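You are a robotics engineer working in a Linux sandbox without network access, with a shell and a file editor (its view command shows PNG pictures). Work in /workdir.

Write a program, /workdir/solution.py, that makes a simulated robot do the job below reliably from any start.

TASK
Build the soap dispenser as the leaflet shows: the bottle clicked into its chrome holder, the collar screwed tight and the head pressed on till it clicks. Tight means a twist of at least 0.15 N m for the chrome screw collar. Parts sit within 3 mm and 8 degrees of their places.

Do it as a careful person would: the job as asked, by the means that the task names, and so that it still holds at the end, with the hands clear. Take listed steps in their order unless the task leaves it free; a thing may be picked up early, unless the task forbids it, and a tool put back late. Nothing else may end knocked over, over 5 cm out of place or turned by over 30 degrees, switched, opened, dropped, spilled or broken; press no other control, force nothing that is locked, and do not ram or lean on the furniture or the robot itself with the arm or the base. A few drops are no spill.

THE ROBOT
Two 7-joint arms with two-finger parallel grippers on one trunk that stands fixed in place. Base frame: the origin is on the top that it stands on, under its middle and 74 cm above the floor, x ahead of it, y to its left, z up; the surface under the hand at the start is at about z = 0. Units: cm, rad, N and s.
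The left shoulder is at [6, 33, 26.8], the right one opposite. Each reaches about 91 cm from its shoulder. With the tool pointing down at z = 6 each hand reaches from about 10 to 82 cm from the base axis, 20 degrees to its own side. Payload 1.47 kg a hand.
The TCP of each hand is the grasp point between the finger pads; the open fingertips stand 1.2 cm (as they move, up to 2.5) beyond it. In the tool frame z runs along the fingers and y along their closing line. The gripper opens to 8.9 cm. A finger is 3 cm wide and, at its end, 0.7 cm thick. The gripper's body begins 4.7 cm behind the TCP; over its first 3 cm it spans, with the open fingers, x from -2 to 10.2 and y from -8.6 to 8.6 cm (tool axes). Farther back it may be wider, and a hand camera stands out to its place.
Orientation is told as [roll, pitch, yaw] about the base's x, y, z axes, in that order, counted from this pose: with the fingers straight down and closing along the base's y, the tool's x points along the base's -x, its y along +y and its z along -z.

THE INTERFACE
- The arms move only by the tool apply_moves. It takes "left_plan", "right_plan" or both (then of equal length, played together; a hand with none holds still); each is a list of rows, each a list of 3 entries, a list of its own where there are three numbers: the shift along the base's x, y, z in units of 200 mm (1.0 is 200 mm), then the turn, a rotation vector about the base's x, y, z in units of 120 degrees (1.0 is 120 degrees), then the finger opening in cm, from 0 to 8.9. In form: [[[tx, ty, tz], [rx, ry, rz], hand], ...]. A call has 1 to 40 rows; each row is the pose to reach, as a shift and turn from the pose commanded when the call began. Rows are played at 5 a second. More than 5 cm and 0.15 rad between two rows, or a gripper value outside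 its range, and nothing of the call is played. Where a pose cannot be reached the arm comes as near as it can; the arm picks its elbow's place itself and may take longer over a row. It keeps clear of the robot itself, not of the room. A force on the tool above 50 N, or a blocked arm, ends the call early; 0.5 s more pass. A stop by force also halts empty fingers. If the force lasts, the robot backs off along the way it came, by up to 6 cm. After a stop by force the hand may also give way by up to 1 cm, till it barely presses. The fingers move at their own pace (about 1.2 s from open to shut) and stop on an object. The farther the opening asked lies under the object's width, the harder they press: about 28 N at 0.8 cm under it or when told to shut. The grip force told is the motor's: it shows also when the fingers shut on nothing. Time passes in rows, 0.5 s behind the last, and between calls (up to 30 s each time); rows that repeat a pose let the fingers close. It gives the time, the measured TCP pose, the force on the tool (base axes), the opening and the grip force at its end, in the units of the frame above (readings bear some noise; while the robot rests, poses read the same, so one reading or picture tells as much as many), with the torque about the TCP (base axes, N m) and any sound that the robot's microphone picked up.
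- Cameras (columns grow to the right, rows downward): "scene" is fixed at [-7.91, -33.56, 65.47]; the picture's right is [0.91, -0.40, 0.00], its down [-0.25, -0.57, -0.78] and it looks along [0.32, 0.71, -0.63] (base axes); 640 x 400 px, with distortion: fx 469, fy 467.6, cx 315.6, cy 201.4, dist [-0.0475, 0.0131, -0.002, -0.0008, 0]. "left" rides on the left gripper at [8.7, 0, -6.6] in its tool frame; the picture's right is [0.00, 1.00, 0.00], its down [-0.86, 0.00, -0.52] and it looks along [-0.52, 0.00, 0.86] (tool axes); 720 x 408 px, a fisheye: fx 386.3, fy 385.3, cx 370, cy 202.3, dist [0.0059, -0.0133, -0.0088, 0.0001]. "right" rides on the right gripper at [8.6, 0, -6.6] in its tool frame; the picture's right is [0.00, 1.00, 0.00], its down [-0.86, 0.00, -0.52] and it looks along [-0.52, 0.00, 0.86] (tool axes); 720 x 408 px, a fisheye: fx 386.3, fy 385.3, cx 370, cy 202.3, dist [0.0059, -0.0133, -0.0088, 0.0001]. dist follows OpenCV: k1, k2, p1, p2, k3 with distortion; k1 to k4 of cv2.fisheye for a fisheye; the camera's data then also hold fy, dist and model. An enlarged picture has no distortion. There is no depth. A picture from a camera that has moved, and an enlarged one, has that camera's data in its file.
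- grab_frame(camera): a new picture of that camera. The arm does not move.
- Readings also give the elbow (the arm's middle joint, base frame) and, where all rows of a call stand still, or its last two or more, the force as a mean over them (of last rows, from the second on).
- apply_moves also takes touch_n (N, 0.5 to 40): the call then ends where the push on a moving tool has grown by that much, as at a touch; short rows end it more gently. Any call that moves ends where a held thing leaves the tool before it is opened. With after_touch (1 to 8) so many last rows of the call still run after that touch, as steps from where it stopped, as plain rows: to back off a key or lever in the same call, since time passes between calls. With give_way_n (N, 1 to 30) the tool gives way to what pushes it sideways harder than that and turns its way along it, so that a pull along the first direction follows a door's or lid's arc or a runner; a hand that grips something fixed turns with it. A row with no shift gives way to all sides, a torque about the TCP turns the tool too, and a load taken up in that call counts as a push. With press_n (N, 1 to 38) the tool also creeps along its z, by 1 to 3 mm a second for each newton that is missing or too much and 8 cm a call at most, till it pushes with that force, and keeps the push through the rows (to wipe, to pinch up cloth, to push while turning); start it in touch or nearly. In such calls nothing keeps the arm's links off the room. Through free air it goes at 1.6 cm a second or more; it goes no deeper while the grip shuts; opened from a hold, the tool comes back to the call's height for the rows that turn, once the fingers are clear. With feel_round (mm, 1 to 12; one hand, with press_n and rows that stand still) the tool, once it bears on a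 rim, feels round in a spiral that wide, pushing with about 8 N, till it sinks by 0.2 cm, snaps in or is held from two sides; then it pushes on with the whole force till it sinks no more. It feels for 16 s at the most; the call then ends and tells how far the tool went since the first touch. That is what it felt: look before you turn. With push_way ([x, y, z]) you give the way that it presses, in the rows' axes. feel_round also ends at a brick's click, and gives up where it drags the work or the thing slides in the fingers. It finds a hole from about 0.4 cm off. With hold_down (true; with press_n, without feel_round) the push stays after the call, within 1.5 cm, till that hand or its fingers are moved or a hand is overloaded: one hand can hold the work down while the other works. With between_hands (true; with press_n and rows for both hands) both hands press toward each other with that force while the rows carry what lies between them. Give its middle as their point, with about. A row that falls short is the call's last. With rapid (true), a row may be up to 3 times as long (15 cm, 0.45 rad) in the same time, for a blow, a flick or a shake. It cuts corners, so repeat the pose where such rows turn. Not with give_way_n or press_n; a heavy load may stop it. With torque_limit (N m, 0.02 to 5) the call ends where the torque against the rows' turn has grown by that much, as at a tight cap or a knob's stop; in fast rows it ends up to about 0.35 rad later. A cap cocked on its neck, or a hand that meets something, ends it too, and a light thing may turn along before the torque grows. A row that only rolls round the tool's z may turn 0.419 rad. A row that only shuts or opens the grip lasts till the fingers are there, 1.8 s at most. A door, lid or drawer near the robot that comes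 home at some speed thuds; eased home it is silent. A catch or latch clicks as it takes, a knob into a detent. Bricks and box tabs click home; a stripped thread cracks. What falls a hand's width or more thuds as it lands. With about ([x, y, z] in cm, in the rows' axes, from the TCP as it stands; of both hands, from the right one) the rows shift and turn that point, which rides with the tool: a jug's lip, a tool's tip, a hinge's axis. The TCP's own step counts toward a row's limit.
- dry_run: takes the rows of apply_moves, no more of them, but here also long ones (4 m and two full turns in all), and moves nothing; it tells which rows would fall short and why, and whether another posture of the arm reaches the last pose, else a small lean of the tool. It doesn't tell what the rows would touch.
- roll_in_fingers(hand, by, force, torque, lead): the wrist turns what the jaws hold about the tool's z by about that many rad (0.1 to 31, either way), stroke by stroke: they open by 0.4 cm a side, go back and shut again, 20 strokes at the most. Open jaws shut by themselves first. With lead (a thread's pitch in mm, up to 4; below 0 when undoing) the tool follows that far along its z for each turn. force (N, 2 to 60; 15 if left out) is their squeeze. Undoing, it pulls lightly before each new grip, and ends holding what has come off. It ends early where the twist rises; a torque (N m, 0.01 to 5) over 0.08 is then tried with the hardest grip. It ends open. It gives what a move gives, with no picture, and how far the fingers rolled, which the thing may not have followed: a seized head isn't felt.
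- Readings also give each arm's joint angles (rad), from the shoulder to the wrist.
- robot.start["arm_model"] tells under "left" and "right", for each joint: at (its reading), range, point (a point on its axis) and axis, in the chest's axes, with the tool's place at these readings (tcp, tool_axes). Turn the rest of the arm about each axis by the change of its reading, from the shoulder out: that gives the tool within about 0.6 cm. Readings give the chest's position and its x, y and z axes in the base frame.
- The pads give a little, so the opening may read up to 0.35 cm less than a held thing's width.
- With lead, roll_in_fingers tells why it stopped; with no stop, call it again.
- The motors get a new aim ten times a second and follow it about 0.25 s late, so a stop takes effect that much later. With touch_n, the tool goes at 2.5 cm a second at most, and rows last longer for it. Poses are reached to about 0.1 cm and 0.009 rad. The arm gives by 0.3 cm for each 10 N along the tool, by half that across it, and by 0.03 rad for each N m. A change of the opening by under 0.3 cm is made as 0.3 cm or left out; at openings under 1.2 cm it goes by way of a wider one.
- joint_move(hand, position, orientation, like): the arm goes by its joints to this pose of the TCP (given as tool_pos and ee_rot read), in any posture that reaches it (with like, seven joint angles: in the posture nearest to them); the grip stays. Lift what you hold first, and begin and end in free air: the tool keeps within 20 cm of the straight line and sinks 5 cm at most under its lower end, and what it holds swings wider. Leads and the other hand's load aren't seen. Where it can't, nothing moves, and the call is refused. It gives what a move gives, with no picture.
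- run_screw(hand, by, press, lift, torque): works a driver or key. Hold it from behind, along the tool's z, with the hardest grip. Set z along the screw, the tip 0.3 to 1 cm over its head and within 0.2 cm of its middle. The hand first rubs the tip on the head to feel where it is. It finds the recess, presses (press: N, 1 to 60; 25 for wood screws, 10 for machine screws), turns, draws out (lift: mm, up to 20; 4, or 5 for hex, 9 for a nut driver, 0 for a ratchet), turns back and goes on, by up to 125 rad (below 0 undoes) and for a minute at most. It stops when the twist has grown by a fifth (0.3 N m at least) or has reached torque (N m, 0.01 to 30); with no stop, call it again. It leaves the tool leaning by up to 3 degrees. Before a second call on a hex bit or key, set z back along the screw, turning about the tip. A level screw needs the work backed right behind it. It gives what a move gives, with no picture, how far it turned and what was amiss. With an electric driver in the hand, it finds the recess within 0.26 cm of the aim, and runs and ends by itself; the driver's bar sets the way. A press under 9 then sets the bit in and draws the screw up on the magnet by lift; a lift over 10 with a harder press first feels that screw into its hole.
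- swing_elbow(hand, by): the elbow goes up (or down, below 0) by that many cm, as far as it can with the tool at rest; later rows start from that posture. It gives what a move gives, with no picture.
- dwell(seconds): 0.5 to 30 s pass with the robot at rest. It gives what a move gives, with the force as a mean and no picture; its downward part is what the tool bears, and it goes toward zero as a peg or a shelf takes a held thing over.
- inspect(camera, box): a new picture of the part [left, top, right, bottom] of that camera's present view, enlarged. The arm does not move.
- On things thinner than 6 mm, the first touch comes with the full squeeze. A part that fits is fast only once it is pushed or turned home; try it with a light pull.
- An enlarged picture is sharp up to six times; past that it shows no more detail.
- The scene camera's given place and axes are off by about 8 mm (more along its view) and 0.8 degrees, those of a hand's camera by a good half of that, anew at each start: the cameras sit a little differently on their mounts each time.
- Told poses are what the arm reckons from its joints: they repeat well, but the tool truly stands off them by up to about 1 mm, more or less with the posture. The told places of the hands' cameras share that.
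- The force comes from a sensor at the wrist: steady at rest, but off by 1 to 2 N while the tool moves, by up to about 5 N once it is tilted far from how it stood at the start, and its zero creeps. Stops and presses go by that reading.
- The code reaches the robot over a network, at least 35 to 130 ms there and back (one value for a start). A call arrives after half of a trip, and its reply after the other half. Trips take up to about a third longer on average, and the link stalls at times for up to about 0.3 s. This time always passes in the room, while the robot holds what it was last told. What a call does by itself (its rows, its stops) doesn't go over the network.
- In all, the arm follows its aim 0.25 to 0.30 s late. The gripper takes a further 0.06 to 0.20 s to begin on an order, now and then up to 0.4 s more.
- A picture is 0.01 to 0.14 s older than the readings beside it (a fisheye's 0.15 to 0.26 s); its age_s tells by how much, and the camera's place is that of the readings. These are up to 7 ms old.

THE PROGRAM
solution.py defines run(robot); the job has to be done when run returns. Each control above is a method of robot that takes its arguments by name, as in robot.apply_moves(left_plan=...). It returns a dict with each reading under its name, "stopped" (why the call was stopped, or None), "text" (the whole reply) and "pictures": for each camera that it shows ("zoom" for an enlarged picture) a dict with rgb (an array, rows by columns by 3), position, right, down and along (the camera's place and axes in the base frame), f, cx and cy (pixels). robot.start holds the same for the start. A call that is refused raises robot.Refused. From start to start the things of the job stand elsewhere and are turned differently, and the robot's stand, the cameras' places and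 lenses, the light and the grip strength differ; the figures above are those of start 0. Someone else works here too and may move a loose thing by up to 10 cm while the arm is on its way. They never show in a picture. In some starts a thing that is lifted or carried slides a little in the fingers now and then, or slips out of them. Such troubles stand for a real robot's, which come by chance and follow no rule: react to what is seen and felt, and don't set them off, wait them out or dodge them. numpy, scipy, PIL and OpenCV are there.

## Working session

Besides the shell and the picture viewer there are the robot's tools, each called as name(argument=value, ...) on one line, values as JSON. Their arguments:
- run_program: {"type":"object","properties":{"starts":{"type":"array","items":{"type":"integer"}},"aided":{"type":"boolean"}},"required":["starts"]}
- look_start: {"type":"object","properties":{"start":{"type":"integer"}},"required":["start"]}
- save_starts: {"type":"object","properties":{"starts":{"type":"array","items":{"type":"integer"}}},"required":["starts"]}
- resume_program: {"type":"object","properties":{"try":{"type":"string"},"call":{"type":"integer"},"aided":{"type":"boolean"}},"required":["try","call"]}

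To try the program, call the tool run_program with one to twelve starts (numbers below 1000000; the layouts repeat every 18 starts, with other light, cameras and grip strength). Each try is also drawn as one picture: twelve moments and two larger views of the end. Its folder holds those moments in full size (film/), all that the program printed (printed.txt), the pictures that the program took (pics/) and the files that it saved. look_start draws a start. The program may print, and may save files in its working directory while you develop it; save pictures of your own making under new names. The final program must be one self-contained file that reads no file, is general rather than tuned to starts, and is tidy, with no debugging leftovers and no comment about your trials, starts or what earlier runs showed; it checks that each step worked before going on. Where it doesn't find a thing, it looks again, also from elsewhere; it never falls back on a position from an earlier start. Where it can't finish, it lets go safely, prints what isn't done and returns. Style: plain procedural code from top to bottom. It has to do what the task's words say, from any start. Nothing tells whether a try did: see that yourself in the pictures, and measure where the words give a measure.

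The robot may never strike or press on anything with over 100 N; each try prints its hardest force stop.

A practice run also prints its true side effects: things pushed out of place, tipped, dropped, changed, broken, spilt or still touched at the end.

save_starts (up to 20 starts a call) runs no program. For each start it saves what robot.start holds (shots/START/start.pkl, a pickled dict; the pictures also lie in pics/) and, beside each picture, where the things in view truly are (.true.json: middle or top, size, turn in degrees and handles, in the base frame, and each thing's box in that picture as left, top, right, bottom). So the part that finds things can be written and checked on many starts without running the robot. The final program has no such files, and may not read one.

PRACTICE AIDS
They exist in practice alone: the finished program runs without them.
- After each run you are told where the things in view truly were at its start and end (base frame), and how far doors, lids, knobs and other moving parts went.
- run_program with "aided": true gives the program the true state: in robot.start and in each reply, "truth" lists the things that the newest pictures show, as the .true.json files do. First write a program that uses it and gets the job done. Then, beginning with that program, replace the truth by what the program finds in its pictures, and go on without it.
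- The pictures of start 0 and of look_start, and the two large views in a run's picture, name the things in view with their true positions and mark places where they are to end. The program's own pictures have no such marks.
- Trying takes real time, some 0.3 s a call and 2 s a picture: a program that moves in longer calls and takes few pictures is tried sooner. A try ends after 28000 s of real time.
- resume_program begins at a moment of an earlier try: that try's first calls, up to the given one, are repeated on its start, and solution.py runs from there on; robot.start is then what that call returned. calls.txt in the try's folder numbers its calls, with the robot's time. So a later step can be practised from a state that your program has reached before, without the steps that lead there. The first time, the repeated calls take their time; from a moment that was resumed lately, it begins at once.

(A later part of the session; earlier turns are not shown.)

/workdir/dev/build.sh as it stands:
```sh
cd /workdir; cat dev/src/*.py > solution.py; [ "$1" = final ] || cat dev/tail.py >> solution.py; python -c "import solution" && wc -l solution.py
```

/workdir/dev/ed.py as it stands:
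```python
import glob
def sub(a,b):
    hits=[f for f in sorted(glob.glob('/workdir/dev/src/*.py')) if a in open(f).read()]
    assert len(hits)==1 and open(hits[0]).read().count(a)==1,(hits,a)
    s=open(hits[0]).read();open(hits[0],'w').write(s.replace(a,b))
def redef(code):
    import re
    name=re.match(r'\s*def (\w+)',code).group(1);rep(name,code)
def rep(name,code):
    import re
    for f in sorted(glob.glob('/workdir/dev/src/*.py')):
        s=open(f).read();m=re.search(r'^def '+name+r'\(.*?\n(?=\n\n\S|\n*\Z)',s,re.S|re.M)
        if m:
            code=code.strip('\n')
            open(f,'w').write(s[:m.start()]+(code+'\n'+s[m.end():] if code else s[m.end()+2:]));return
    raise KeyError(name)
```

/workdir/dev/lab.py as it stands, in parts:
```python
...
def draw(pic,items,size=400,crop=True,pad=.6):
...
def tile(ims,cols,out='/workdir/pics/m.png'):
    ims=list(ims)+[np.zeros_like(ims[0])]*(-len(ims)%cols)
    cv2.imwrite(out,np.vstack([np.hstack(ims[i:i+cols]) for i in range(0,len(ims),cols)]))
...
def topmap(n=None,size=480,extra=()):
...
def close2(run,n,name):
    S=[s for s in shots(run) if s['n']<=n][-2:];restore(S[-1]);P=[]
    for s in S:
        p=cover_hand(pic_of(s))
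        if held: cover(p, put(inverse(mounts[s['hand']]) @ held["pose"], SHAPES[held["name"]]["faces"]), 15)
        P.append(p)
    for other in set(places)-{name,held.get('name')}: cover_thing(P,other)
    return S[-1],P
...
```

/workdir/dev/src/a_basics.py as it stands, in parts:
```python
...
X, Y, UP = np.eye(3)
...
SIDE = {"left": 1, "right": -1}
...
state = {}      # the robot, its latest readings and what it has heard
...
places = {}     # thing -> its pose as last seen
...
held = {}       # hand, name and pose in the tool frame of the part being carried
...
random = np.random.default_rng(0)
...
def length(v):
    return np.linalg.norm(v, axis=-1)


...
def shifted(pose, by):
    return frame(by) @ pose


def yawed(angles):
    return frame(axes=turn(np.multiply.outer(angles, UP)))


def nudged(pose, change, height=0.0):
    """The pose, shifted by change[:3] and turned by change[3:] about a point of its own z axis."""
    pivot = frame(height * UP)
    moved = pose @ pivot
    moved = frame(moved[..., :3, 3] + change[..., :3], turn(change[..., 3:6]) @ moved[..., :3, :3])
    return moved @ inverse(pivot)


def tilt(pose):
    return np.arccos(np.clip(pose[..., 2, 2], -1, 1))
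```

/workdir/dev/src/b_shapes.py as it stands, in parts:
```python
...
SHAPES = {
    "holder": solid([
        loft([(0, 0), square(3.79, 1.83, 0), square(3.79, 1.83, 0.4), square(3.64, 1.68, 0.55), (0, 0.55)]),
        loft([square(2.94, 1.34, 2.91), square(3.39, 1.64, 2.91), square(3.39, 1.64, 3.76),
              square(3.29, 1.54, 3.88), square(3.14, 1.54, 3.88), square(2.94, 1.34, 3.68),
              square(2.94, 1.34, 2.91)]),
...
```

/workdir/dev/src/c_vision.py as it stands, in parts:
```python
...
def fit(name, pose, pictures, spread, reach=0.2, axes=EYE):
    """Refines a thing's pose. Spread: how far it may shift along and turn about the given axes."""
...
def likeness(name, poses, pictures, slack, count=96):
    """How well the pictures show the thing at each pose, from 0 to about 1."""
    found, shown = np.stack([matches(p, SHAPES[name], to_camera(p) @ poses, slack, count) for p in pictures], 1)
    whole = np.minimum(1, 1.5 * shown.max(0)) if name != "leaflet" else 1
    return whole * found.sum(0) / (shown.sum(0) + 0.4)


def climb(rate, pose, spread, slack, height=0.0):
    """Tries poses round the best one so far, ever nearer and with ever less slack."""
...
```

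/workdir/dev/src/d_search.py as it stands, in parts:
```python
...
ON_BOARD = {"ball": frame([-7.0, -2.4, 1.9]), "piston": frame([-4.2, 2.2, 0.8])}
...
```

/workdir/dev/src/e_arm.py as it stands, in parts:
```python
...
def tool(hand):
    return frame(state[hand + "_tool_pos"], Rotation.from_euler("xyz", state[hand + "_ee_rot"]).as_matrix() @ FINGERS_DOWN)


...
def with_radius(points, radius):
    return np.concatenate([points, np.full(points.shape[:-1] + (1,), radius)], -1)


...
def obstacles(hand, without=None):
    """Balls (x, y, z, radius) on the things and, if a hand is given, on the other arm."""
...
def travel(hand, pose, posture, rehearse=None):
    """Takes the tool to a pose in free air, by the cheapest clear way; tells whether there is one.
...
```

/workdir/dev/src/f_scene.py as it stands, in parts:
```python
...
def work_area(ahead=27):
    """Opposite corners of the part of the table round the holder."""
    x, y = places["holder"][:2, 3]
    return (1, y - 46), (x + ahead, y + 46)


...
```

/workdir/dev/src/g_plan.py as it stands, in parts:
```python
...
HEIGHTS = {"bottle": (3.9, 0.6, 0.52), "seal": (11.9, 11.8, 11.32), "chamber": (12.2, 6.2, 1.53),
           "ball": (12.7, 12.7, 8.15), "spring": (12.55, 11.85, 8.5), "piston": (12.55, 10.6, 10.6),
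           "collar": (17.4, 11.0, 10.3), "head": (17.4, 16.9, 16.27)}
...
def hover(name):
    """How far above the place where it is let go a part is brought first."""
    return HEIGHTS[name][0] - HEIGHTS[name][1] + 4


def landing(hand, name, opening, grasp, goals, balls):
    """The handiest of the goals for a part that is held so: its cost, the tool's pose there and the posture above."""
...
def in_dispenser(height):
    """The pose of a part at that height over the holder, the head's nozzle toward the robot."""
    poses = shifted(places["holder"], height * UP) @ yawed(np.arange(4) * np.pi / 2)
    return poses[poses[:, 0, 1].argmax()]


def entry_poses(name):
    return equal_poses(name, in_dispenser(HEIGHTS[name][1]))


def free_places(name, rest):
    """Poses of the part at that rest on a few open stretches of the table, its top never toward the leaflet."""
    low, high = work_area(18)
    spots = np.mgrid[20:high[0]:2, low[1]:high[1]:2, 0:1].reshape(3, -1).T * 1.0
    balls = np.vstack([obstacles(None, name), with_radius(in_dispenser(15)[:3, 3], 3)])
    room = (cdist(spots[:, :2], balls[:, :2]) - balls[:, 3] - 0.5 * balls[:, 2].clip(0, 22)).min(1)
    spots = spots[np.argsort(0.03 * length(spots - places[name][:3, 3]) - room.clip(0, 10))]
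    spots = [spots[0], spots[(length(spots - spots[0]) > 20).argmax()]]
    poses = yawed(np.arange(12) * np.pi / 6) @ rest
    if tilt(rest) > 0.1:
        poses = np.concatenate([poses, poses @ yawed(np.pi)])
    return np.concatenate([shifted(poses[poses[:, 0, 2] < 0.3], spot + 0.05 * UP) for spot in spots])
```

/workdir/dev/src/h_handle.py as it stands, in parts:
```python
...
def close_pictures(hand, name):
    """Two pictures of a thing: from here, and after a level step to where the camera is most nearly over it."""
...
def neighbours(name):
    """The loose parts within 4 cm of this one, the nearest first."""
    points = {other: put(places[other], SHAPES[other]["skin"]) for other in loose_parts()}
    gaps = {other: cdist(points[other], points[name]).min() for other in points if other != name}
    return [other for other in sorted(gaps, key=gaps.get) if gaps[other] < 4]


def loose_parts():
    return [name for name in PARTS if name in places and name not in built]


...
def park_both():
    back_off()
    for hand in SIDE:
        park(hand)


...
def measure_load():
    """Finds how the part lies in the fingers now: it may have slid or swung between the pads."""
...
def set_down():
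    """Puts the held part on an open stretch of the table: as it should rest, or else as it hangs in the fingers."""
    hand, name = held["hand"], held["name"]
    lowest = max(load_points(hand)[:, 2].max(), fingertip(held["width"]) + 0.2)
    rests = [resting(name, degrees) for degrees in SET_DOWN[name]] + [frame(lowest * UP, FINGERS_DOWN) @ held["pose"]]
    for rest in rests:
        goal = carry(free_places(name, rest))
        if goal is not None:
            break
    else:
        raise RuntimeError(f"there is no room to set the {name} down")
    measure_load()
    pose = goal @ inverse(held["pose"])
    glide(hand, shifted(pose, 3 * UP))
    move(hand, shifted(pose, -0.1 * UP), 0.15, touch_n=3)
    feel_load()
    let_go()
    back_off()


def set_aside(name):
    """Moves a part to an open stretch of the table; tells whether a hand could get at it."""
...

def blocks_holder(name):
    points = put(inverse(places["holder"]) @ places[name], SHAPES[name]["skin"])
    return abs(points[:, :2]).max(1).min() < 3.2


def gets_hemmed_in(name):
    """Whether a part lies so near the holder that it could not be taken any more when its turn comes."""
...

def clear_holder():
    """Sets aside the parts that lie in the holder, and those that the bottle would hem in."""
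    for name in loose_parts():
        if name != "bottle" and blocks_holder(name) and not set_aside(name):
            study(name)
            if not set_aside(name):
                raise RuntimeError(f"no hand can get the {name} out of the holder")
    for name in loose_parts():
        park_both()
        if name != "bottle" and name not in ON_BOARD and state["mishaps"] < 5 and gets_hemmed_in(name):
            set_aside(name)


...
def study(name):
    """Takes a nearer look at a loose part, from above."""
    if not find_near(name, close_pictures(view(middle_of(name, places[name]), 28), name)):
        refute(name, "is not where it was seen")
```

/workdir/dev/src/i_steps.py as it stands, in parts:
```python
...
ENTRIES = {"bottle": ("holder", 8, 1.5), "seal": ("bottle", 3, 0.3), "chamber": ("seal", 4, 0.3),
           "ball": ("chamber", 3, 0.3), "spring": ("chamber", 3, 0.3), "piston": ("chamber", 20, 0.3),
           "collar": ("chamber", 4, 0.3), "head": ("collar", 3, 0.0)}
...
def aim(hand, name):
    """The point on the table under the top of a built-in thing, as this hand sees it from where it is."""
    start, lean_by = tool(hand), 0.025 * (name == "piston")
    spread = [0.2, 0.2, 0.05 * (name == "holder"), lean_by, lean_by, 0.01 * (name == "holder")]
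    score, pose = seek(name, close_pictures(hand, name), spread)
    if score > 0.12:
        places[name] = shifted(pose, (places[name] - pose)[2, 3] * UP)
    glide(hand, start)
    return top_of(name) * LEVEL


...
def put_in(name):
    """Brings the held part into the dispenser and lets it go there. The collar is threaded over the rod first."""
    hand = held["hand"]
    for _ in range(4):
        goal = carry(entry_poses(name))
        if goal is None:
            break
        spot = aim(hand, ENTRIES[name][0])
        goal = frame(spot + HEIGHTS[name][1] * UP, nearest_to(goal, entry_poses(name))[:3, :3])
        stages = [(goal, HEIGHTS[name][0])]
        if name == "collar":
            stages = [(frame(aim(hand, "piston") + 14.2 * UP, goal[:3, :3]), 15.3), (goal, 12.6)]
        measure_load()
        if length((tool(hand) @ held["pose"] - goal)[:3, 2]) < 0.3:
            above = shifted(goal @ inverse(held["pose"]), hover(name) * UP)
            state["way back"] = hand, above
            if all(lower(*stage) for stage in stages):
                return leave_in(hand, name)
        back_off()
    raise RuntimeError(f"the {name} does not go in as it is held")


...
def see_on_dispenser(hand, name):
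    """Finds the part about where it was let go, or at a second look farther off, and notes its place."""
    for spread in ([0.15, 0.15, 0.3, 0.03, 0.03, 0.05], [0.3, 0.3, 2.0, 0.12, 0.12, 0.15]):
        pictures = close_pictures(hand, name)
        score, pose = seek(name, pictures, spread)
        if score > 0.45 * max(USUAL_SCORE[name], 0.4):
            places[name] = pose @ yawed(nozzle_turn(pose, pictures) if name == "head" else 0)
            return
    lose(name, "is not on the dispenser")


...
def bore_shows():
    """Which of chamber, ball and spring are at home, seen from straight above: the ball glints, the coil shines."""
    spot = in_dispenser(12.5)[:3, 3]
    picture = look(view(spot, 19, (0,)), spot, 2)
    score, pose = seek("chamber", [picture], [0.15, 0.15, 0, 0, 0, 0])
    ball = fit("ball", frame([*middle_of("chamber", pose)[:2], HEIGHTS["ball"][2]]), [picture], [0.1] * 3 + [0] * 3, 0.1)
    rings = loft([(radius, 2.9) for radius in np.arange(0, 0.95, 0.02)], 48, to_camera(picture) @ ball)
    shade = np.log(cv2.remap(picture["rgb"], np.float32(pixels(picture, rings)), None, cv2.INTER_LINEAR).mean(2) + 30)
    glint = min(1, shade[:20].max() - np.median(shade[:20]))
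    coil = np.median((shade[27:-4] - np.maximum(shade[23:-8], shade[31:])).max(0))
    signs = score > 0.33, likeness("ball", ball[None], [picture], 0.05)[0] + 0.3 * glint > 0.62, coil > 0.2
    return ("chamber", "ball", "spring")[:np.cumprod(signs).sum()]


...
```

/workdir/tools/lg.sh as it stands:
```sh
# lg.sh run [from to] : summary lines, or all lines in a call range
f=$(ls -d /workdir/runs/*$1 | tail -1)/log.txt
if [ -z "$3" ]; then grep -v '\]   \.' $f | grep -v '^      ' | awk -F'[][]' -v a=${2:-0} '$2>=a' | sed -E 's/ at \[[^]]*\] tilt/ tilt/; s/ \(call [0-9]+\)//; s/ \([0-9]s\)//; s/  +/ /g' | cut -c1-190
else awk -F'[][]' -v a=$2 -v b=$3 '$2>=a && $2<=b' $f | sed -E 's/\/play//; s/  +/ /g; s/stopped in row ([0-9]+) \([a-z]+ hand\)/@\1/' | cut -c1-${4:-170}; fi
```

View /workdir/pics/m.png

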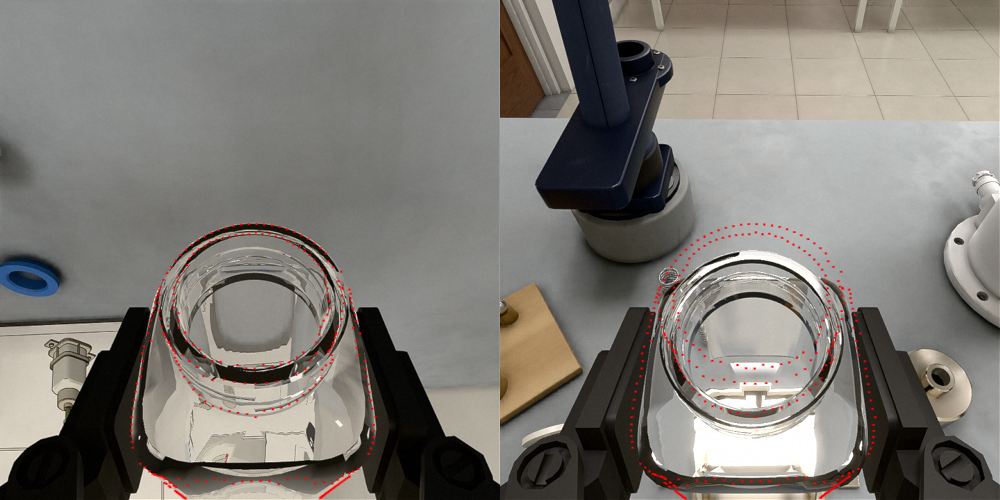

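```bash
cd /workdir; cat > /tmp/e6.py <<'EOF'
exec(open('/workdir/dev/ed.py').read())
redef('''
def carry(goals, leeway):
    """Brings the held part over the handiest of the goals and gives that one; None if none can be reached.

    Leeway: how much higher the part may be let go, should the hand have no room at a goal.
    """
    hand, name = held["hand"], held["name"]
    for _ in range(3):
        measure_load()
        for ends in (goals, shifted(goals, leeway * UP)):
            _, pose, posture = landing(hand, name, held["width"] + 1, held["pose"], ends, obstacles(hand))
            if pose is not None:
                break
        else:
            break
        if travel(hand, shifted(pose, hover(name) * UP), posture):
            state["way back"] = hand, tool(hand)
            return pose @ held["pose"]
    return None
''')
sub('''goal = carry(free_places(name, rest))''','''goal = carry(free_places(name, rest), 0.3)''')
sub('''    for _ in range(4):
        goal = carry(entry_poses(name))
''','''    for _ in range(2 if name == "bottle" else 4):
        goal = carry(entry_poses(name), ENTRIES[name][2])
''')
sub('''"ball": ("chamber", 3, 0.3)''','''"ball": ("chamber", 3, 1.5)''')
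redef('''
def free_places(name, rest):
    """Poses of the part at that rest on a few open stretches of the table, its top never toward the leaflet."""
    low, high = work_area(18)
    spots = np.mgrid[20:high[0]:2, low[1]:high[1]:2, 0:1].reshape(3, -1).T * 1.0
    balls = np.vstack([obstacles(None, name), with_radius(in_dispenser(15)[:3, 3], 3)])
    room = (cdist(spots[:, :2], balls[:, :2]) - balls[:, 3] - 0.5 * balls[:, 2].clip(0, 22)).min(1)
    spots = spots[np.argsort(0.03 * length(spots - places[name][:3, 3]) - room.clip(0, 10))]
    chosen = {0, (length(spots - spots[0]) > 20).argmax()}
    if held:
        stretch = length(spots - [6, 33 * SIDE[held["hand"]], 0])
        chosen |= {(abs(stretch - easy) < 7).argmax() for easy in (35, 49)}
    poses = yawed(np.arange(12) * np.pi / 6) @ rest
    if tilt(rest) > 0.1:
        poses = np.concatenate([poses, poses @ yawed(np.pi)])
    return np.concatenate([shifted(poses[poses[:, 0, 2] < 0.3], spots[k] + 0.05 * UP) for k in chosen])
''')
sub('''def blocks_holder(name):''','''def dig_out(name):
    """Sets a part aside, if need be after a nearer look and after its neighbours; tells whether that worked."""
    if set_aside(name):
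        return True
    study(name)
    others = [other for other in neighbours(name) if other != "ball"]
    return set_aside(name) or any(set_aside(other) and set_aside(name) for other in others)


def blocks_holder(name):''')
redef('''
def clear_holder():
    """Sets aside the parts that lie in the holder, and those that the bottle would hem in."""
    for name in loose_parts():
        if name != "bottle" and blocks_holder(name) and not dig_out(name):
            raise RuntimeError(f"no hand can get the {name} out of the holder")
    for name in loose_parts():
        park_both()
        if name != "bottle" and name not in ON_BOARD and state["mishaps"] < 5 and gets_hemmed_in(name):
            dig_out(name)
''')
redef('''
def seek(name, pose, pictures, spread):
    """The score and pose of the thing, within that spread of the given pose."""
    def rate(tries, slack):
        return likeness(name, tries, pictures, slack)

    spread, height = np.array(spread), SHAPES[name]["height"] / 2
    tries = nudged(pose, random.normal(size=(3000, 6)) * spread, height)
    pose = climb(rate, tries[rate(tries, 0.2).argmax()], spread / 3, 0.2, height)
    pose = fit(name, pose, pictures, spread, 0.1)
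    return likeness(name, pose[None], pictures, 0.08)[0], pose
''')
sub('seek(name, close_pictures(hand, name), spread)','seek(name, places[name], close_pictures(hand, name), spread)')
sub('        score, pose = seek(name, pictures, spread)','        score, pose = seek(name, places[name], pictures, spread)')
sub('seek("chamber", [picture],','seek("chamber", in_dispenser(HEIGHTS["chamber"][2]), [picture],')
EOF
python /tmp/e6.py; cat /tmp/p3.py; cat > /tmp/v4.py <<'EOF'
exec(open('/workdir/dev/lab.py').read())
s,P=close2('041_start52',243,'chamber')
ims=[draw(p,[(SHAPES['chamber'],places['chamber'])],480,crop=False) for p in P[1:]]+[topmap()]
tile(ims,2)
EOF
python /tmp/v4.py
```

```text
exec(open('/workdir/dev/lab.py').read())
in_reach=lambda *a,**k:True
from collections import Counter
def pitch_of(g): return round(np.degrees(np.arctan2(g[0, 2], -g[2, 2])))
def why(name,goals,free,band,show=False):
    balls = {hand: obstacles(hand, name) for hand in SIDE};opening=band[2]+1
    own=with_radius(put(places[name], SHAPES[name]["skin"]), 0)
    rows = grasps(name, band, goals, free,obstacles(None, name));c=Counter(rows=len(rows))
    for hand in SIDE if rows else ():
        angles, strain = postures(hand, np.array([row[1] for row in rows]))
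        for (m,pose,grasp),a,s in list(zip(rows,angles,strain)):
            setting = hand, opening, pose, a, grasp, balls[hand]
            if s==np.inf: r='ik'
            elif robot_gaps(hand, a[None], opening, balls[hand])[0] < 0.06: r='gap'
            elif not any(hand_gaps(shifted(pose, sh), opening, own).min() > 0.05 for sh,e in clear_ways(*setting,[0])): r='in'
            elif not any(comes_free(name,sh,balls[hand]) for sh,e in clear_ways(*setting,[0,.7])): r='out'
            elif landing(hand, name, opening, grasp, goals, balls[hand])[0]==np.inf: r='land'
            else: r='ok'
            c[hand+' '+r]+=1
            if show==hand and r!='ik': print(hand,r,'pitch',pitch_of(grasp),'merit',round(m,2),'strain',round(s,2),pose[:3,3],'z',pose[:3,2],a)
    return dict(c)
```

View /workdir/pics/m.png

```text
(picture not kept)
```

```bash
cd /workdir; grep -c "dig_out" dev/src/h_handle.py; grep -n "seek(" dev/src/*.py | cut -c1-140; bash dev/build.sh
```

```text
3
dev/src/i_steps.py:41:def seek(name, pose, pictures, spread):
dev/src/i_steps.py:57:    score, pose = seek(name, places[name], close_pictures(hand, name), spread)
dev/src/i_steps.py:155:        score, pose = seek(name, places[name], pictures, spread)
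dev/src/i_steps.py:231:    score, pose = seek("chamber", in_dispenser(HEIGHTS["chamber"][2]), [picture], [0.15, 0.15, 0, 0, 0, 0])
2126 solution.py
```

run_program(starts=[52,70,51,33,55,61,56,58,66,65,54], aided=true)

```text
start 52: the program ran to its end; ended at 973 s after 693 calls; force stops 0; side effects: none; picture: runs/042_start52/film.png
truly, at the start (base frame, cm): blue neck seal middle [29.7, 0.9, 0.5], turned 93.0 degrees; white pump chamber middle [22.3, 11.0, 1.0], turned -61.0 degrees; steel valve ball middle [17.4, -4.9, 2.5], turned -111.0 degrees; steel pump spring middle [35.9, -28.8, 1.3], turned 95.0 degrees; green pump piston middle [20.7, -9.2, 4.2], turned -111.0 degrees; frosted square bottle middle [17.6, 13.6, 2.9], turned 113.0 degrees; chrome screw collar middle [28.7, 31.0, 1.7], turned -38.0 degrees; chrome pump head middle [30.1, 10.2, 1.4], turned 170.0 degrees; leaflet middle [58.5, 1.0, 13.3], turned -89.0 degrees; pump parts board middle [17.2, -12.3, 4.4], turned -111.0 degrees; wash bag middle [43.5, 59.1, 6.3], turned -6.0 degrees; wash bag middle [43.4, -46.8, 6.3], turned 6.0 degrees
truly, at the end (base frame, cm): blue neck seal middle [25.0, 6.1, 11.7], turned 108.0 degrees; white pump chamber middle [25.0, 6.0, 7.0], turned -123.0 degrees; steel valve ball middle [25.0, 6.0, 8.7], turned -133.0 degrees; steel pump spring middle [25.0, 6.0, 9.8], turned 157.0 degrees; green pump piston middle [25.0, 6.0, 14.0], turned -97.0 degrees; frosted square bottle middle [25.0, 6.0, 6.2], turned 0.0 degrees; chrome screw collar middle [25.0, 6.0, 12.0], turned -62.0 degrees; chrome pump head middle [23.3, 6.0, 17.8], turned -91.0 degrees; wash bag middle [43.4, -46.8, 6.3], turned 6.0 degrees; wash bag middle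 [43.5, 59.1, 6.3], turned -6.0 degrees
The dispenser is built.

start 70: the program ran to its end; ended at 651 s after 406 calls; force stops 0; side effects: none; picture: runs/042_start70/film.png
truly, at the start (base frame, cm): blue neck seal middle [29.7, 0.9, 0.5], turned 93.0 degrees; white pump chamber middle [22.3, 11.0, 1.0], turned -61.0 degrees; steel valve ball middle [17.4, -4.9, 2.5], turned -111.0 degrees; steel pump spring middle [35.9, -28.9, 1.3], turned 95.0 degrees; green pump piston middle [20.7, -9.2, 4.2], turned -111.0 degrees; frosted square bottle middle [17.6, 13.6, 2.9], turned 113.0 degrees; chrome screw collar middle [28.7, 31.0, 1.7], turned -38.0 degrees; chrome pump head middle [30.1, 10.2, 1.4], turned 170.0 degrees; leaflet middle [58.5, 1.0, 13.3], turned -89.0 degrees; pump parts board middle [17.2, -12.3, 4.4], turned -111.0 degrees; wash bag middle [43.5, 59.1, 6.3], turned -6.0 degrees; wash bag middle [43.4, -46.8, 6.3], turned 6.0 degrees
truly, at the end (base frame, cm): blue neck seal middle [25.0, 6.0, 11.8], turned 109.0 degrees; white pump chamber middle [22.3, 11.2, 1.0], turned -59.0 degrees; steel valve ball middle [17.4, -4.9, 2.5], turned -111.0 degrees; steel pump spring middle [35.9, -28.9, 1.3], turned 95.0 degrees; green pump piston middle [20.7, -9.2, 4.2], turned -111.0 degrees; frosted square bottle middle [25.0, 6.0, 6.2], turned 0.0 degrees; chrome screw collar middle [28.7, 31.0, 1.7], turned -38.0 degrees; chrome pump head middle [42.1, 34.1, 1.4], turned 150.0 degrees; wash bag middle [43.4, -46.8, 6.3], turned 6.0 degrees; wash bag middle [43.5, 59.1, 6.3], turned -6.0 degrees
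Mishap: the chamber has slipped out of the fingers
Mishap: no hand can get at the chamber
Mishap: no hand can get at the chamber
Mishap: no hand can get at the chamber
Mishap: no hand can get at the chamber
Mishap: no hand can get at the chamber
Mishap: no hand can get at the chamber
Mishap: no hand can get at the chamber
Mishap: no hand can get at the chamber
Mishap: no hand can get at the chamber
Mishap: no hand can get at the chamber
Not done: chamber, ball, spring, piston, collar, head

start 51: the program ran to its end; ended at 944 s after 879 calls; force stops 0; side effects: none; picture: runs/042_start51/film.png
truly, at the start (base frame, cm): blue neck seal middle [30.5, -6.0, 0.5], turned -176.0 degrees; white pump chamber middle [49.7, -42.4, 1.0], turned -34.0 degrees; steel valve ball middle [27.6, -33.7, 2.5], turned -84.0 degrees; steel pump spring middle [15.8, -31.1, 1.3], turned -63.0 degrees; green pump piston middle [32.5, -35.9, 4.2], turned -84.0 degrees; frosted square bottle middle [14.6, -10.1, 2.9], turned -178.0 degrees; chrome screw collar middle [48.5, -11.3, 1.7], turned -8.0 degrees; chrome pump head middle [44.8, -25.7, 1.4], turned -121.0 degrees; leaflet middle [64.0, -8.2, 13.3], turned -86.0 degrees; pump parts board middle [30.8, -40.4, 4.4], turned -84.0 degrees; wash bag middle [48.4, -71.8, 6.3], turned 6.0 degrees; wash bag middle [48.5, 34.1, 6.3], turned -6.0 degrees
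truly, at the end (base frame, cm): blue neck seal middle [30.0, -19.0, 11.8], turned 164.0 degrees; white pump chamber middle [30.0, -19.1, 7.0], turned -142.0 degrees; steel valve ball middle [30.0, -19.1, 8.7], turned -79.0 degrees; steel pump spring middle [30.0, -19.0, 9.8], turned -38.0 degrees; green pump piston middle [30.0, -19.1, 14.0], turned -91.0 degrees; frosted square bottle middle [30.0, -19.0, 6.2], turned -4.0 degrees; chrome screw collar middle [30.0, -19.0, 12.0], turned -19.0 degrees; chrome pump head middle [28.4, -19.0, 17.9], turned -91.0 degrees; pump parts board middle [30.8, -40.4, 4.4], turned -84.0 degrees
Mishap: the hand has stopped short of the spring
The dispenser is built.

start 33: the program ran to its end; ended at 916 s after 1504 calls; force stops 0; side effects: none; picture: runs/042_start33/film.png
truly, at the start (base frame, cm): blue neck seal middle [30.5, -6.0, 0.5], turned -176.0 degrees; white pump chamber middle [49.7, -42.4, 1.0], turned -34.0 degrees; steel valve ball middle [27.6, -33.7, 2.5], turned -84.0 degrees; steel pump spring middle [15.8, -31.1, 1.3], turned -63.0 degrees; green pump piston middle [32.5, -35.9, 4.2], turned -84.0 degrees; frosted square bottle middle [14.6, -10.1, 2.9], turned -178.0 degrees; chrome screw collar middle [48.5, -11.3, 1.7], turned -8.0 degrees; chrome pump head middle [44.8, -25.7, 1.4], turned -121.0 degrees; leaflet middle [64.0, -8.2, 13.3], turned -86.0 degrees; pump parts board middle [30.8, -40.4, 4.4], turned -84.0 degrees; wash bag middle [48.4, -71.8, 6.3], turned 6.0 degrees
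truly, at the end (base frame, cm): blue neck seal middle [30.0, -19.0, 11.8], turned 169.0 degrees; white pump chamber middle [30.0, -19.0, 7.0], turned -123.0 degrees; steel valve ball middle [30.0, -19.0, 8.7], turned -57.0 degrees; steel pump spring middle [15.8, -31.1, 1.3], turned -63.0 degrees; green pump piston middle [32.5, -35.9, 4.2], turned -83.0 degrees; frosted square bottle middle [30.0, -19.0, 6.2], turned 1.0 degrees; chrome screw collar middle [48.5, -11.3, 1.7], turned -8.0 degrees; chrome pump head middle [44.8, -25.7, 1.4], turned -121.0 degrees; pump parts board middle [30.8, -40.4, 4.4], turned -83.0 degrees
Mishap: the hand has stopped short of the spring
Mishap: the hand has stopped short of the spring
Mishap: the hand has stopped short of the spring
Mishap: the hand has stopped short of the spring
Mishap: the hand has stopped short of the spring
Mishap: the hand has stopped short of the spring
Mishap: the hand has stopped short of the spring
Mishap: the hand has stopped short of the spring
Mishap: the hand has stopped short of the spring
Mishap: the hand has stopped short of the spring
Not done: spring, piston, collar, head

start 55: the program ran to its end; ended at 951 s after 762 calls; force stops 0; side effects: none; picture: runs/042_start55/film.png
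truly, at the start (base frame, cm): blue neck seal middle [41.7, 24.3, 0.5], turned -21.0 degrees; white pump chamber middle [31.0, 20.4, 2.6], turned -128.0 degrees; steel valve ball middle [15.4, 11.0, 2.5], turned -82.0 degrees; steel pump spring middle [23.5, 14.4, 0.8], turned 106.0 degrees; green pump piston middle [20.4, 8.9, 4.2], turned -82.0 degrees; frosted square bottle middle [39.2, 37.9, 2.9], turned -94.0 degrees; chrome screw collar middle [38.8, 15.5, 1.7], turned 153.0 degrees; chrome pump head middle [30.5, 6.9, 1.4], turned -51.0 degrees; leaflet middle [60.2, 15.4, 13.3], turned -95.0 degrees; wash bag middle [48.5, 74.1, 6.3], turned -6.0 degrees; pump parts board middle [18.8, 4.4, 4.4], turned -82.0 degrees; wash bag middle [48.4, -31.8, 6.3], turned 6.0 degrees
truly, at the end (base frame, cm): blue neck seal middle [29.9, 21.1, 11.8], turned -36.0 degrees; white pump chamber middle [29.9, 21.1, 7.0], turned 0.0 degrees; steel valve ball middle [29.9, 21.1, 8.7], turned -99.0 degrees; steel pump spring middle [29.9, 21.0, 9.8], turned -53.0 degrees; green pump piston middle [29.9, 21.0, 14.0], turned -97.0 degrees; frosted square bottle middle [30.0, 21.0, 6.2], turned 89.0 degrees; chrome screw collar middle [30.0, 21.0, 12.0], turned 151.0 degrees; chrome pump head middle [28.3, 21.1, 17.8], turned -91.0 degrees
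The dispenser is built.

start 61: the program ran to its end; ended at 1126 s after 953 calls; force stops 0; side effects: none; picture: runs/042_start61/film.png
truly, at the start (base frame, cm): blue neck seal middle [38.4, 14.5, 0.5], turned -30.0 degrees; white pump chamber middle [23.8, 0.7, 1.0], turned 109.0 degrees; steel valve ball middle [10.6, -7.5, 2.5], turned -50.0 degrees; green pump piston middle [16.0, -6.7, 4.2], turned -50.0 degrees; frosted square bottle middle [31.5, 30.8, 2.9], turned -162.0 degrees; chrome screw collar middle [15.9, 22.0, 1.7], turned 84.0 degrees; chrome pump head middle [28.2, 16.6, 1.4], turned -13.0 degrees; leaflet middle [54.6, 10.8, 13.3], turned -93.0 degrees; wash bag middle [38.5, 64.1, 6.3], turned -6.0 degrees; pump parts board middle [16.9, -11.4, 4.4], turned -50.0 degrees
truly, at the end (base frame, cm): blue neck seal middle [20.1, 10.9, 11.7], turned -46.0 degrees; white pump chamber middle [20.1, 10.9, 7.0], turned 100.0 degrees; green pump piston middle [20.1, 10.9, 14.0], turned -36.0 degrees; frosted square bottle middle [20.1, 10.9, 6.2], turned 0.0 degrees; chrome screw collar middle [20.1, 10.9, 12.0], turned 3.0 degrees; chrome pump head middle [18.4, 10.9, 17.8], turned -90.0 degrees; wash bag middle [38.4, -41.8, 6.3], turned 6.0 degrees
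Mishap: the chamber is not home
Mishap: no hand can get at the chamber
Mishap: the hand has stopped short of the collar
The dispenser is built.

start 56: the program ran to its end; ended at 936 s after 785 calls; force stops 0; side effects: none; picture: runs/042_start56/film.png
truly, at the start (base frame, cm): blue neck seal middle [31.8, 38.0, 0.5], turned 35.0 degrees; white pump chamber middle [31.3, 16.8, 1.0], turned -66.0 degrees; steel valve ball middle [18.3, 3.8, 2.5], turned -110.0 degrees; steel pump spring middle [13.3, -11.2, 2.1], turned -146.0 degrees; green pump piston middle [21.6, -0.5, 4.2], turned -110.0 degrees; frosted square bottle middle [25.8, 56.6, 2.9], turned 61.0 degrees; chrome screw collar middle [4.7, 18.1, 1.7], turned 142.0 degrees; chrome pump head middle [13.7, 14.1, 1.4], turned -136.0 degrees; leaflet middle [50.5, 27.2, 13.3], turned -91.0 degrees; wash bag middle [38.5, 74.1, 6.3], turned -6.0 degrees; pump parts board middle [18.1, -3.6, 4.4], turned -110.0 degrees; wash bag middle [38.4, -31.8, 6.3], turned 6.0 degrees
truly, at the end (base frame, cm): blue neck seal middle [20.0, 21.0, 11.8], turned -30.0 degrees; white pump chamber middle [20.0, 21.1, 7.0], turned -39.0 degrees; steel valve ball middle [20.0, 21.1, 8.7], turned -115.0 degrees; green pump piston middle [20.0, 21.0, 14.0], turned 152.0 degrees; frosted square bottle middle [20.0, 21.0, 6.2], turned -4.0 degrees; chrome screw collar middle [20.0, 21.0, 12.0], turned 177.0 degrees; chrome pump head middle [18.3, 21.0, 17.9], turned -90.0 degrees; wash bag middle [38.4, -31.8, 6.3], turned 6.0 degrees
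The dispenser is built.

start 58: the program ran to its end; ended at 860 s after 689 calls; force stops 0; side effects: none; picture: runs/042_start58/film.png
truly, at the start (base frame, cm): blue neck seal middle [35.9, -28.2, 0.5], turned 27.0 degrees; white pump chamber middle [19.0, -30.0, 1.0], turned -124.0 degrees; steel valve ball middle [19.9, -41.4, 2.5], turned -100.0 degrees; steel pump spring middle [21.8, -14.9, 1.3], turned 75.0 degrees; green pump piston middle [23.9, -45.0, 4.2], turned -100.0 degrees; frosted square bottle middle [14.3, 1.9, 2.9], turned -70.0 degrees; chrome screw collar middle [15.2, -16.4, 1.7], turned 111.0 degrees; chrome pump head middle [38.6, -20.4, 1.4], turned -161.0 degrees; leaflet middle [55.3, -13.9, 13.3], turned -85.0 degrees; pump parts board middle [21.0, -48.8, 4.4], turned -100.0 degrees; wash bag middle [43.4, -76.8, 6.3], turned 6.0 degrees; wash bag middle [43.5, 29.1, 6.3], turned -6.0 degrees
truly, at the end (base frame, cm): blue neck seal middle [25.1, -24.0, 11.8], turned 42.0 degrees; white pump chamber middle [25.1, -23.9, 7.0], turned -131.0 degrees; steel pump spring middle [25.0, -23.9, 9.8], turned -12.0 degrees; green pump piston middle [25.0, -23.9, 14.0], turned -61.0 degrees; frosted square bottle middle [25.1, -24.0, 6.2], turned 90.0 degrees; chrome screw collar middle [25.1, -24.0, 12.0], turned 110.0 degrees; chrome pump head middle [23.4, -23.9, 17.8], turned -89.0 degrees; pump parts board middle [21.1, -48.7, 4.4], turned -100.0 degrees
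The dispenser is built.

start 66: the program ran to its end; ended at 877 s after 757 calls; force stops 0; side effects: none; picture: runs/042_start66/film.png
truly, at the start (base frame, cm): blue neck seal middle [9.8, 18.1, 0.5], turned -52.0 degrees; white pump chamber middle [31.2, -23.3, 1.0], turned -23.0 degrees; steel valve ball middle [16.3, -25.0, 2.5], turned -92.0 degrees; steel pump spring middle [19.8, -8.7, 1.8], turned 120.0 degrees; green pump piston middle [20.8, -27.9, 4.2], turned -92.0 degrees; frosted square bottle middle [14.8, 6.4, 2.9], turned 70.0 degrees; chrome screw collar middle [28.1, 12.9, 1.7], turned 114.0 degrees; chrome pump head middle [10.6, -8.5, 1.4], turned 130.0 degrees; leaflet middle [54.0, -19.0, 13.3], turned -84.0 degrees; wash bag middle [38.4, -61.8, 6.3], turned 6.0 degrees; pump parts board middle [18.4, -32.1, 4.4], turned -92.0 degrees; wash bag middle [38.5, 44.1, 6.3], turned -6.0 degrees
truly, at the end (base frame, cm): blue neck seal middle [20.1, -9.0, 11.8], turned -127.0 degrees; white pump chamber middle [20.1, -9.1, 7.0], turned -75.0 degrees; steel valve ball middle [20.1, -9.1, 8.7], turned -151.0 degrees; steel pump spring middle [20.1, -9.1, 9.8], turned 111.0 degrees; green pump piston middle [20.1, -9.1, 14.0], turned -86.0 degrees; frosted square bottle middle [20.1, -9.1, 6.2], turned 0.0 degrees; chrome screw collar middle [20.1, -9.1, 12.0], turned 98.0 degrees; chrome pump head middle [18.5, -9.1, 17.8], turned -91.0 degrees; wash bag middle [38.5, 44.1, 6.3], turned -6.0 degrees; wash bag middle [38.4, -61.8, 6.3], turned 6.0 degrees
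The dispenser is built.

start 65: the program ran to its end; ended at 830 s after 652 calls; force stops 0; side effects: none; picture: runs/042_start65/film.png
truly, at the start (base frame, cm): blue neck seal middle [21.4, 2.4, 0.5], turned -105.0 degrees; white pump chamber middle [30.4, -20.2, 0.9], turned -156.0 degrees; steel valve ball middle [20.2, -23.3, 2.5], turned -92.0 degrees; steel pump spring middle [5.1, -17.7, 1.3], turned -22.0 degrees; green pump piston middle [24.7, -26.3, 4.2], turned -92.0 degrees; frosted square bottle middle [10.7, -6.4, 2.9], turned -119.0 degrees; chrome screw collar middle [27.7, 10.5, 1.7], turned 28.0 degrees; chrome pump head middle [18.8, -15.6, 1.4], turned 85.0 degrees; leaflet middle [53.4, -3.3, 13.3], turned -93.0 degrees; wash bag middle [38.4, -61.8, 6.3], turned 6.0 degrees; pump parts board middle [22.4, -30.4, 4.4], turned -92.0 degrees
truly, at the end (base frame, cm): blue neck seal middle [20.0, -9.0, 11.8], turned -108.0 degrees; white pump chamber middle [20.0, -9.1, 7.0], turned 32.0 degrees; steel valve ball middle [20.0, -9.1, 8.7], turned -73.0 degrees; green pump piston middle [20.0, -9.1, 14.0], turned -80.0 degrees; frosted square bottle middle [20.0, -9.0, 6.2], turned 86.0 degrees; chrome screw collar middle [20.0, -9.0, 12.0], turned 16.0 degrees; chrome pump head middle [18.4, -9.1, 17.9], turned -90.0 degrees; wash bag middle [38.5, 44.1, 6.3], turned -6.0 degrees; wash bag middle [38.4, -61.8, 6.3], turned 6.0 degrees
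The dispenser is built.

start 54: the program ran to its end; ended at 877 s after 807 calls; force stops 0; side effects: none; picture: runs/042_start54/film.png
truly, at the start (base frame, cm): blue neck seal middle [28.0, 31.1, 0.5], turned 54.0 degrees; white pump chamber middle [9.2, 17.7, 1.0], turned -171.0 degrees; steel valve ball middle [14.3, 2.6, 2.5], turned -77.0 degrees; steel pump spring middle [15.4, 9.9, 1.3], turned 132.0 degrees; green pump piston middle [19.4, 0.9, 4.2], turned -77.0 degrees; frosted square bottle middle [22.3, 41.1, 2.9], turned 3.0 degrees; chrome screw collar middle [33.1, 46.6, 1.7], turned 88.0 degrees; chrome pump head middle [29.2, 18.4, 1.4], turned -174.0 degrees; leaflet middle [48.9, 21.9, 13.3], turned -96.0 degrees; pump parts board middle [18.3, -3.6, 4.4], turned -77.0 degrees; wash bag middle [38.5, 74.1, 6.3], turned -6.0 degrees
truly, at the end (base frame, cm): blue neck seal middle [20.1, 20.9, 11.8], turned 21.0 degrees; white pump chamber middle [20.0, 21.0, 7.0], turned -67.0 degrees; steel valve ball middle [20.0, 21.0, 8.7], turned -65.0 degrees; steel pump spring middle [20.0, 21.0, 9.8], turned 82.0 degrees; green pump piston middle [20.1, 21.0, 14.0], turned -170.0 degrees; frosted square bottle middle [20.0, 21.0, 6.2], turned -3.0 degrees; chrome screw collar middle [20.0, 21.0, 12.0], turned 5.0 degrees; chrome pump head middle [18.4, 20.9, 17.8], turned -89.0 degrees; wash bag middle [38.4, -31.8, 6.3], turned 6.0 degrees
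The dispenser is built.
```

```bash
cd /workdir; bash tools/lg.sh 042_start70 | grep -v "measure_load\|note_load\|close_in\|REFUSED" | cut -c1-150 | sed -n 4,30p; n=$(grep -m1 "chamber has slipped" runs/042_start70/log.txt | sed -E 's/\[([0-9]+)\].*/\1/'); bash tools/lg.sh 042_start70 $((n-6)) $n 200; echo ====33;  bash tools/lg.sh 042_start33 | grep "plan_grasp spring" | cut -c1-140; grep -B2 "stopped short" runs/042_start33/log.txt | cut -c1-230 | head -9; grep -B3 "stopped short" runs/042_start51/log.txt | cut -c1-230
```

```text
[45] plan_grasp seal goalz 11.8 left pitch 0 width 3.8 merit 1.69 at [29.58 -0.18 2.8 ] way [0. 0. 8.]
[45] plan_grasp chamber goalz 6.2 NONE
[45] plan_grasp chamber goalz 0.4 NONE
[51] find_near score 0.51 chamber tilt 83.0 | TRUE [22.3, 11.0, 1.0] tilt 83 yaw -61.0 err [0.02 0.02 0.05]
[52] plan_grasp chamber goalz 0.4 NONE
[62] plan_grasp bottle goalz 2.9 right pitch 80 width 5.8 merit 1.98 at [19.56 14.6 5.06] way [0. 0. 8.]
[69] find_near score 0.30 bottle tilt 90.0 | TRUE [17.6, 13.6, 2.9] tilt 90 yaw 113.0 err [ 0.01 0.06 -0.01]
[98] plan_grasp chamber goalz 0.4 right pitch 80 width 0.53 merit 1.18 at [23.78 11.87 3.09] way [0. 0. 8.]
[105] find_near score 0.64 chamber tilt 83.0 | TRUE [22.3, 11.0, 1.0] tilt 83 yaw -61.0 err [0.01 0.05 0.05]
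[113] PRINT Mishap: the chamber has slipped out of the fingers
[125] plan_grasp seal goalz 11.8 left pitch 0 width 3.8 merit 1.69 at [29.58 -0.18 2.8 ] way [0. 0. 8.]
[134] plan_grasp head goalz 16.9 right pitch -20 width 3.12 merit 1.70 at [30.6 9.47 3.69] way [0.9 1.06 7.88] (24s)
[143] plan_grasp bottle goalz 0.6 right pitch 60 width 5.8 merit 1.66 at [ 35.94 -10.52 3.93] way [0. 0. 8.]
[149] find_near score 0.37 bottle tilt 90.0 | TRUE [39.1, -19.2, 2.9] tilt 90 yaw 178.0 err [ 0.05 -0.07 -0.01]
[159] plan_grasp bottle goalz 0.6 right pitch 60 width 5.8 merit 1.66 at [ 39.17 -17.88 3.89] way [0. 0. 8.]
[164] find_near score 0.43 bottle tilt 90.0 | TRUE [39.1, -19.2, 2.9] tilt 90 yaw 178.0 err [-0.01 -0.09 -0.01]
[182] aim score [0.41] spot [25.05 6.04 0. ] holder tilt 0.0
[186] lower bottle True bottom [25.03 5.98 0.63]
[198] see_on_dispenser score [0.45] bottle tilt 0.4 | TRUE [25.0, 6.0, 6.3] tilt 0 yaw 0.0 err [-0.1 -0.01 -0.08]
[211] press_on top 11.93 clicks 1 pops 0
[211] build_in ===== bottle DONE t=308.2 real=607 clicks 1 pops 0 (40s)
[221] plan_grasp seal goalz 11.8 left pitch 0 width 3.8 merit 1.68 at [29.58 -0.18 2.8 ] way [0. 0. 8.]
[228] find_near score 0.70 seal tilt 0.0 | TRUE [29.7, 0.9, 0.5] tilt 0 yaw 93.0 err [-0.02 -0.06 -0.05]
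[246] aim score [0.38] spot [24.97 5.98 0. ] bottle tilt 0.0 | TRUE [25.0, 6.0, 6.2] tilt 0 yaw 0.0 err [-0.03 -0.02 0.02]
[250] lower seal True bottom [25.01 5.94 11.81]
[260] see_on_dispenser score [0.45] seal tilt 1.7 | TRUE [25.0, 6.0, 12.2] tilt 3 yaw 107.0 err [-0.02 0.02 0.08]
[272] press_on top 12.24 clicks 1 pops 0
[107] . close_in/move r [23.78, 11.91, 5.23] F [-0.6, 0.0, 0.2] Mz -0.01 o 1.54 0.2 {'touch_n': 5} 
[108] . close_in/move r [23.82, 11.82, 3.84] F [-0.5, -0.2, 0.3] Mz 0.0 o 1.54 0.0 {'touch_n': 5} 
[109] . close_in/move r [23.83, 11.88, 3.15] F [0.0, 1.2, 2.6] Mz 0.02 o 1.47 0.0 {'touch_n': 5} 
[110] close_in chamber True last score [0.64] (4s)
[111] . pick_up/grip r [23.7, 11.81, 3.05] F [-0.7, -0.6, 0.9] Mz 0.0 o 0.51 26.6 
[112] note_load in tool [1.8 0. 2.01] chamber at [22.23 10.97 0.96] tilt 83.0 | TRUE [22.2, 10.9, 1.0] tilt 83 yaw -61.0 (call 112) err [ 0.03 0.07 -0.04] (0s)
[113] . pick_up/move r [23.77, 11.89, 5.7] F [-0.8, 0.1, 0.2] Mz 0.0 o 0.19 0.0 {'touch_n': 10} @7: the held thing left the tool; the commanded 
[113] PRINT Mishap: the chamber has slipped out of the fingers
====33
[437] plan_grasp spring goalz 11.8 right pitch -30 width 1.58 merit 1.28 at [ 15.74 -31.08 3.75] way [0. 0. 8.] (11s)
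[519] plan_grasp spring goalz 11.8 left pitch 40 width 1.58 merit 1.14 at [ 16.44 -30.88 3.76] way [2.64 0.71 7.52] (10s)
[593] plan_grasp spring goalz 11.8 left pitch 40 width 1.58 merit 0.54 at [ 16.68 -30.66 3.75] way [2.37 1.37 7.52] (10s)
[724] plan_grasp spring goalz 11.8 left pitch -20 width 1.58 merit 1.40 at [ 15.75 -31.12 3.7 ] way [0. 0. 8.] (18s)
[854] plan_grasp spring goalz 11.8 left pitch -20 width 1.58 merit 0.85 at [ 15.82 -31.13 3.7 ] way [0. 0. 8.] (19s)
[986] plan_grasp spring goalz 11.8 left pitch 40 width 1.58 merit 0.29 at [ 16.93 -31.13 3.75] way [2.74 0. 7.52] (19s)
[1116] plan_grasp spring goalz 11.8 left pitch -20 width 1.58 merit 0.31 at [ 15.83 -31.13 3.7 ] way [0. 0. 8.] (20s)
[1244] plan_grasp spring goalz 11.8 left pitch 40 width 1.58 merit -0.24 at [ 16.95 -31.15 3.75] way [2.74 0. 7.52] (21s)
[1371] plan_grasp spring goalz 11.8 left pitch -20 width 1.58 merit -0.24 at [ 15.82 -31.15 3.7 ] way [0. 0. 8.] (19s)
[1491] plan_grasp spring goalz 11.8 left pitch 40 width 1.58 merit -0.52 at [ 16.85 -30.51 3.75] way [2.37 1.37 7.52] (20s)
[449]   . close_in/move/play r [16.06, -31.01, 10.83] F [0.8, -0.2, 0.4] Mz -0.03 o 2.57 0.0 {'touch_n': 5}  
[450]   . close_in/move/play r [16.06, -31.01, 10.83] F [0.6, -0.5, 0.7] Mz -0.04 o 2.57 0.2 {'touch_n': 5}  
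[450] PRINT Mishap: the hand has stopped short of the spring
--
[529]   . close_in/move/play l [16.9, -30.92, 5.22] F [-1.1, -1.2, -0.2] Mz -0.07 o 2.57 0.1 {'touch_n': 5}  
[530]   . close_in/move/play l [16.91, -30.92, 5.24] F [-1.1, -1.3, -0.3] Mz -0.09 o 2.57 0.1 {'touch_n': 5}  
[530] PRINT Mishap: the hand has stopped short of the spring
--
[602]   . close_in/move/play l [17.11, -30.29, 5.21] F [-1.0, -1.3, -0.2] Mz -0.05 o 2.51 0.1 {'touch_n': 5}  
[430]   . close_in/move/play r [15.92, -30.97, 10.81] F [-0.4, 0.0, -0.4] Mz 0.0 o 2.58 0.1 {'touch_n': 5}  
[431]   . close_in/move/play r [15.92, -30.97, 10.82] F [-0.3, 0.3, -0.4] Mz 0.02 o 2.58 0.0 {'touch_n': 5}  
[432]   . close_in/move/play r [15.92, -30.97, 10.81] F [-0.2, 0.2, -0.5] Mz 0.01 o 2.58 0.0 {'touch_n': 5}  
[432] PRINT Mishap: the hand has stopped short of the spring
```

```bash
cd /workdir; bash tools/lg.sh 042_start61 | awk '/lower chamber/{f=1} f{print} /chamber DONE/{exit}' | cut -c1-170; grep -c "bore_shows ()" runs/042*/log.txt | tr '\n' ' '
```

```text
[337] lower chamber True bottom [19.9 10.96 6.26]
[349] bore_shows () [-0.06]
[363] bore_shows () [-0.07]
[376] bore_shows () [-0.04]
[384] see_on_dispenser score [0.39] chamber tilt 17.7 | TRUE [20.4, 10.8, 11.0] tilt 22 yaw 107.0 err [-0.23 0.48 -0.26]
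[387] bore_shows () [-0.05]
[400] bore_shows () [-0.04]
[413] bore_shows () [-0.06]
[417] see_on_dispenser score [0.47] chamber tilt 20.3 | TRUE [20.4, 10.8, 11.0] tilt 22 yaw 106.0 err [-0.06 0.14 -0.18]
[417] PRINT Mishap: the chamber is not home
[418] plan_grasp chamber goalz 6.2 NONE (26s)
[424] find_near score 0.45 chamber tilt 20.3 | TRUE [20.4, 10.8, 11.0] tilt 22 yaw 106.0 err [-0.15 0.03 -0.18]
[425] plan_grasp chamber goalz 6.2 NONE (23s)
[425] plan_grasp chamber goalz 0.4 NONE (61s)
[425] PRINT Mishap: no hand can get at the chamber
[429] bore_shows () [-0.04]
[443] bore_shows ('chamber',) [0.45]
[457] press_on top 12.47 clicks 1 pops 0
[457] build_in ===== chamber DONE t=607.3 real=1131 clicks 1 pops 0
runs/042_start33/log.txt:0 runs/042_start51/log.txt:0 runs/042_start52/log.txt:0 runs/042_start54/log.txt:0 runs/042_start55/log.txt:0 runs/042_start56/log.txt:0 runs/042_start58/log.txt:0 runs/042_start61/log.txt:7 runs/042_start65/log.txt:0 runs/042_start66/log.txt:0 runs/042_start70/log.txt:0 
```

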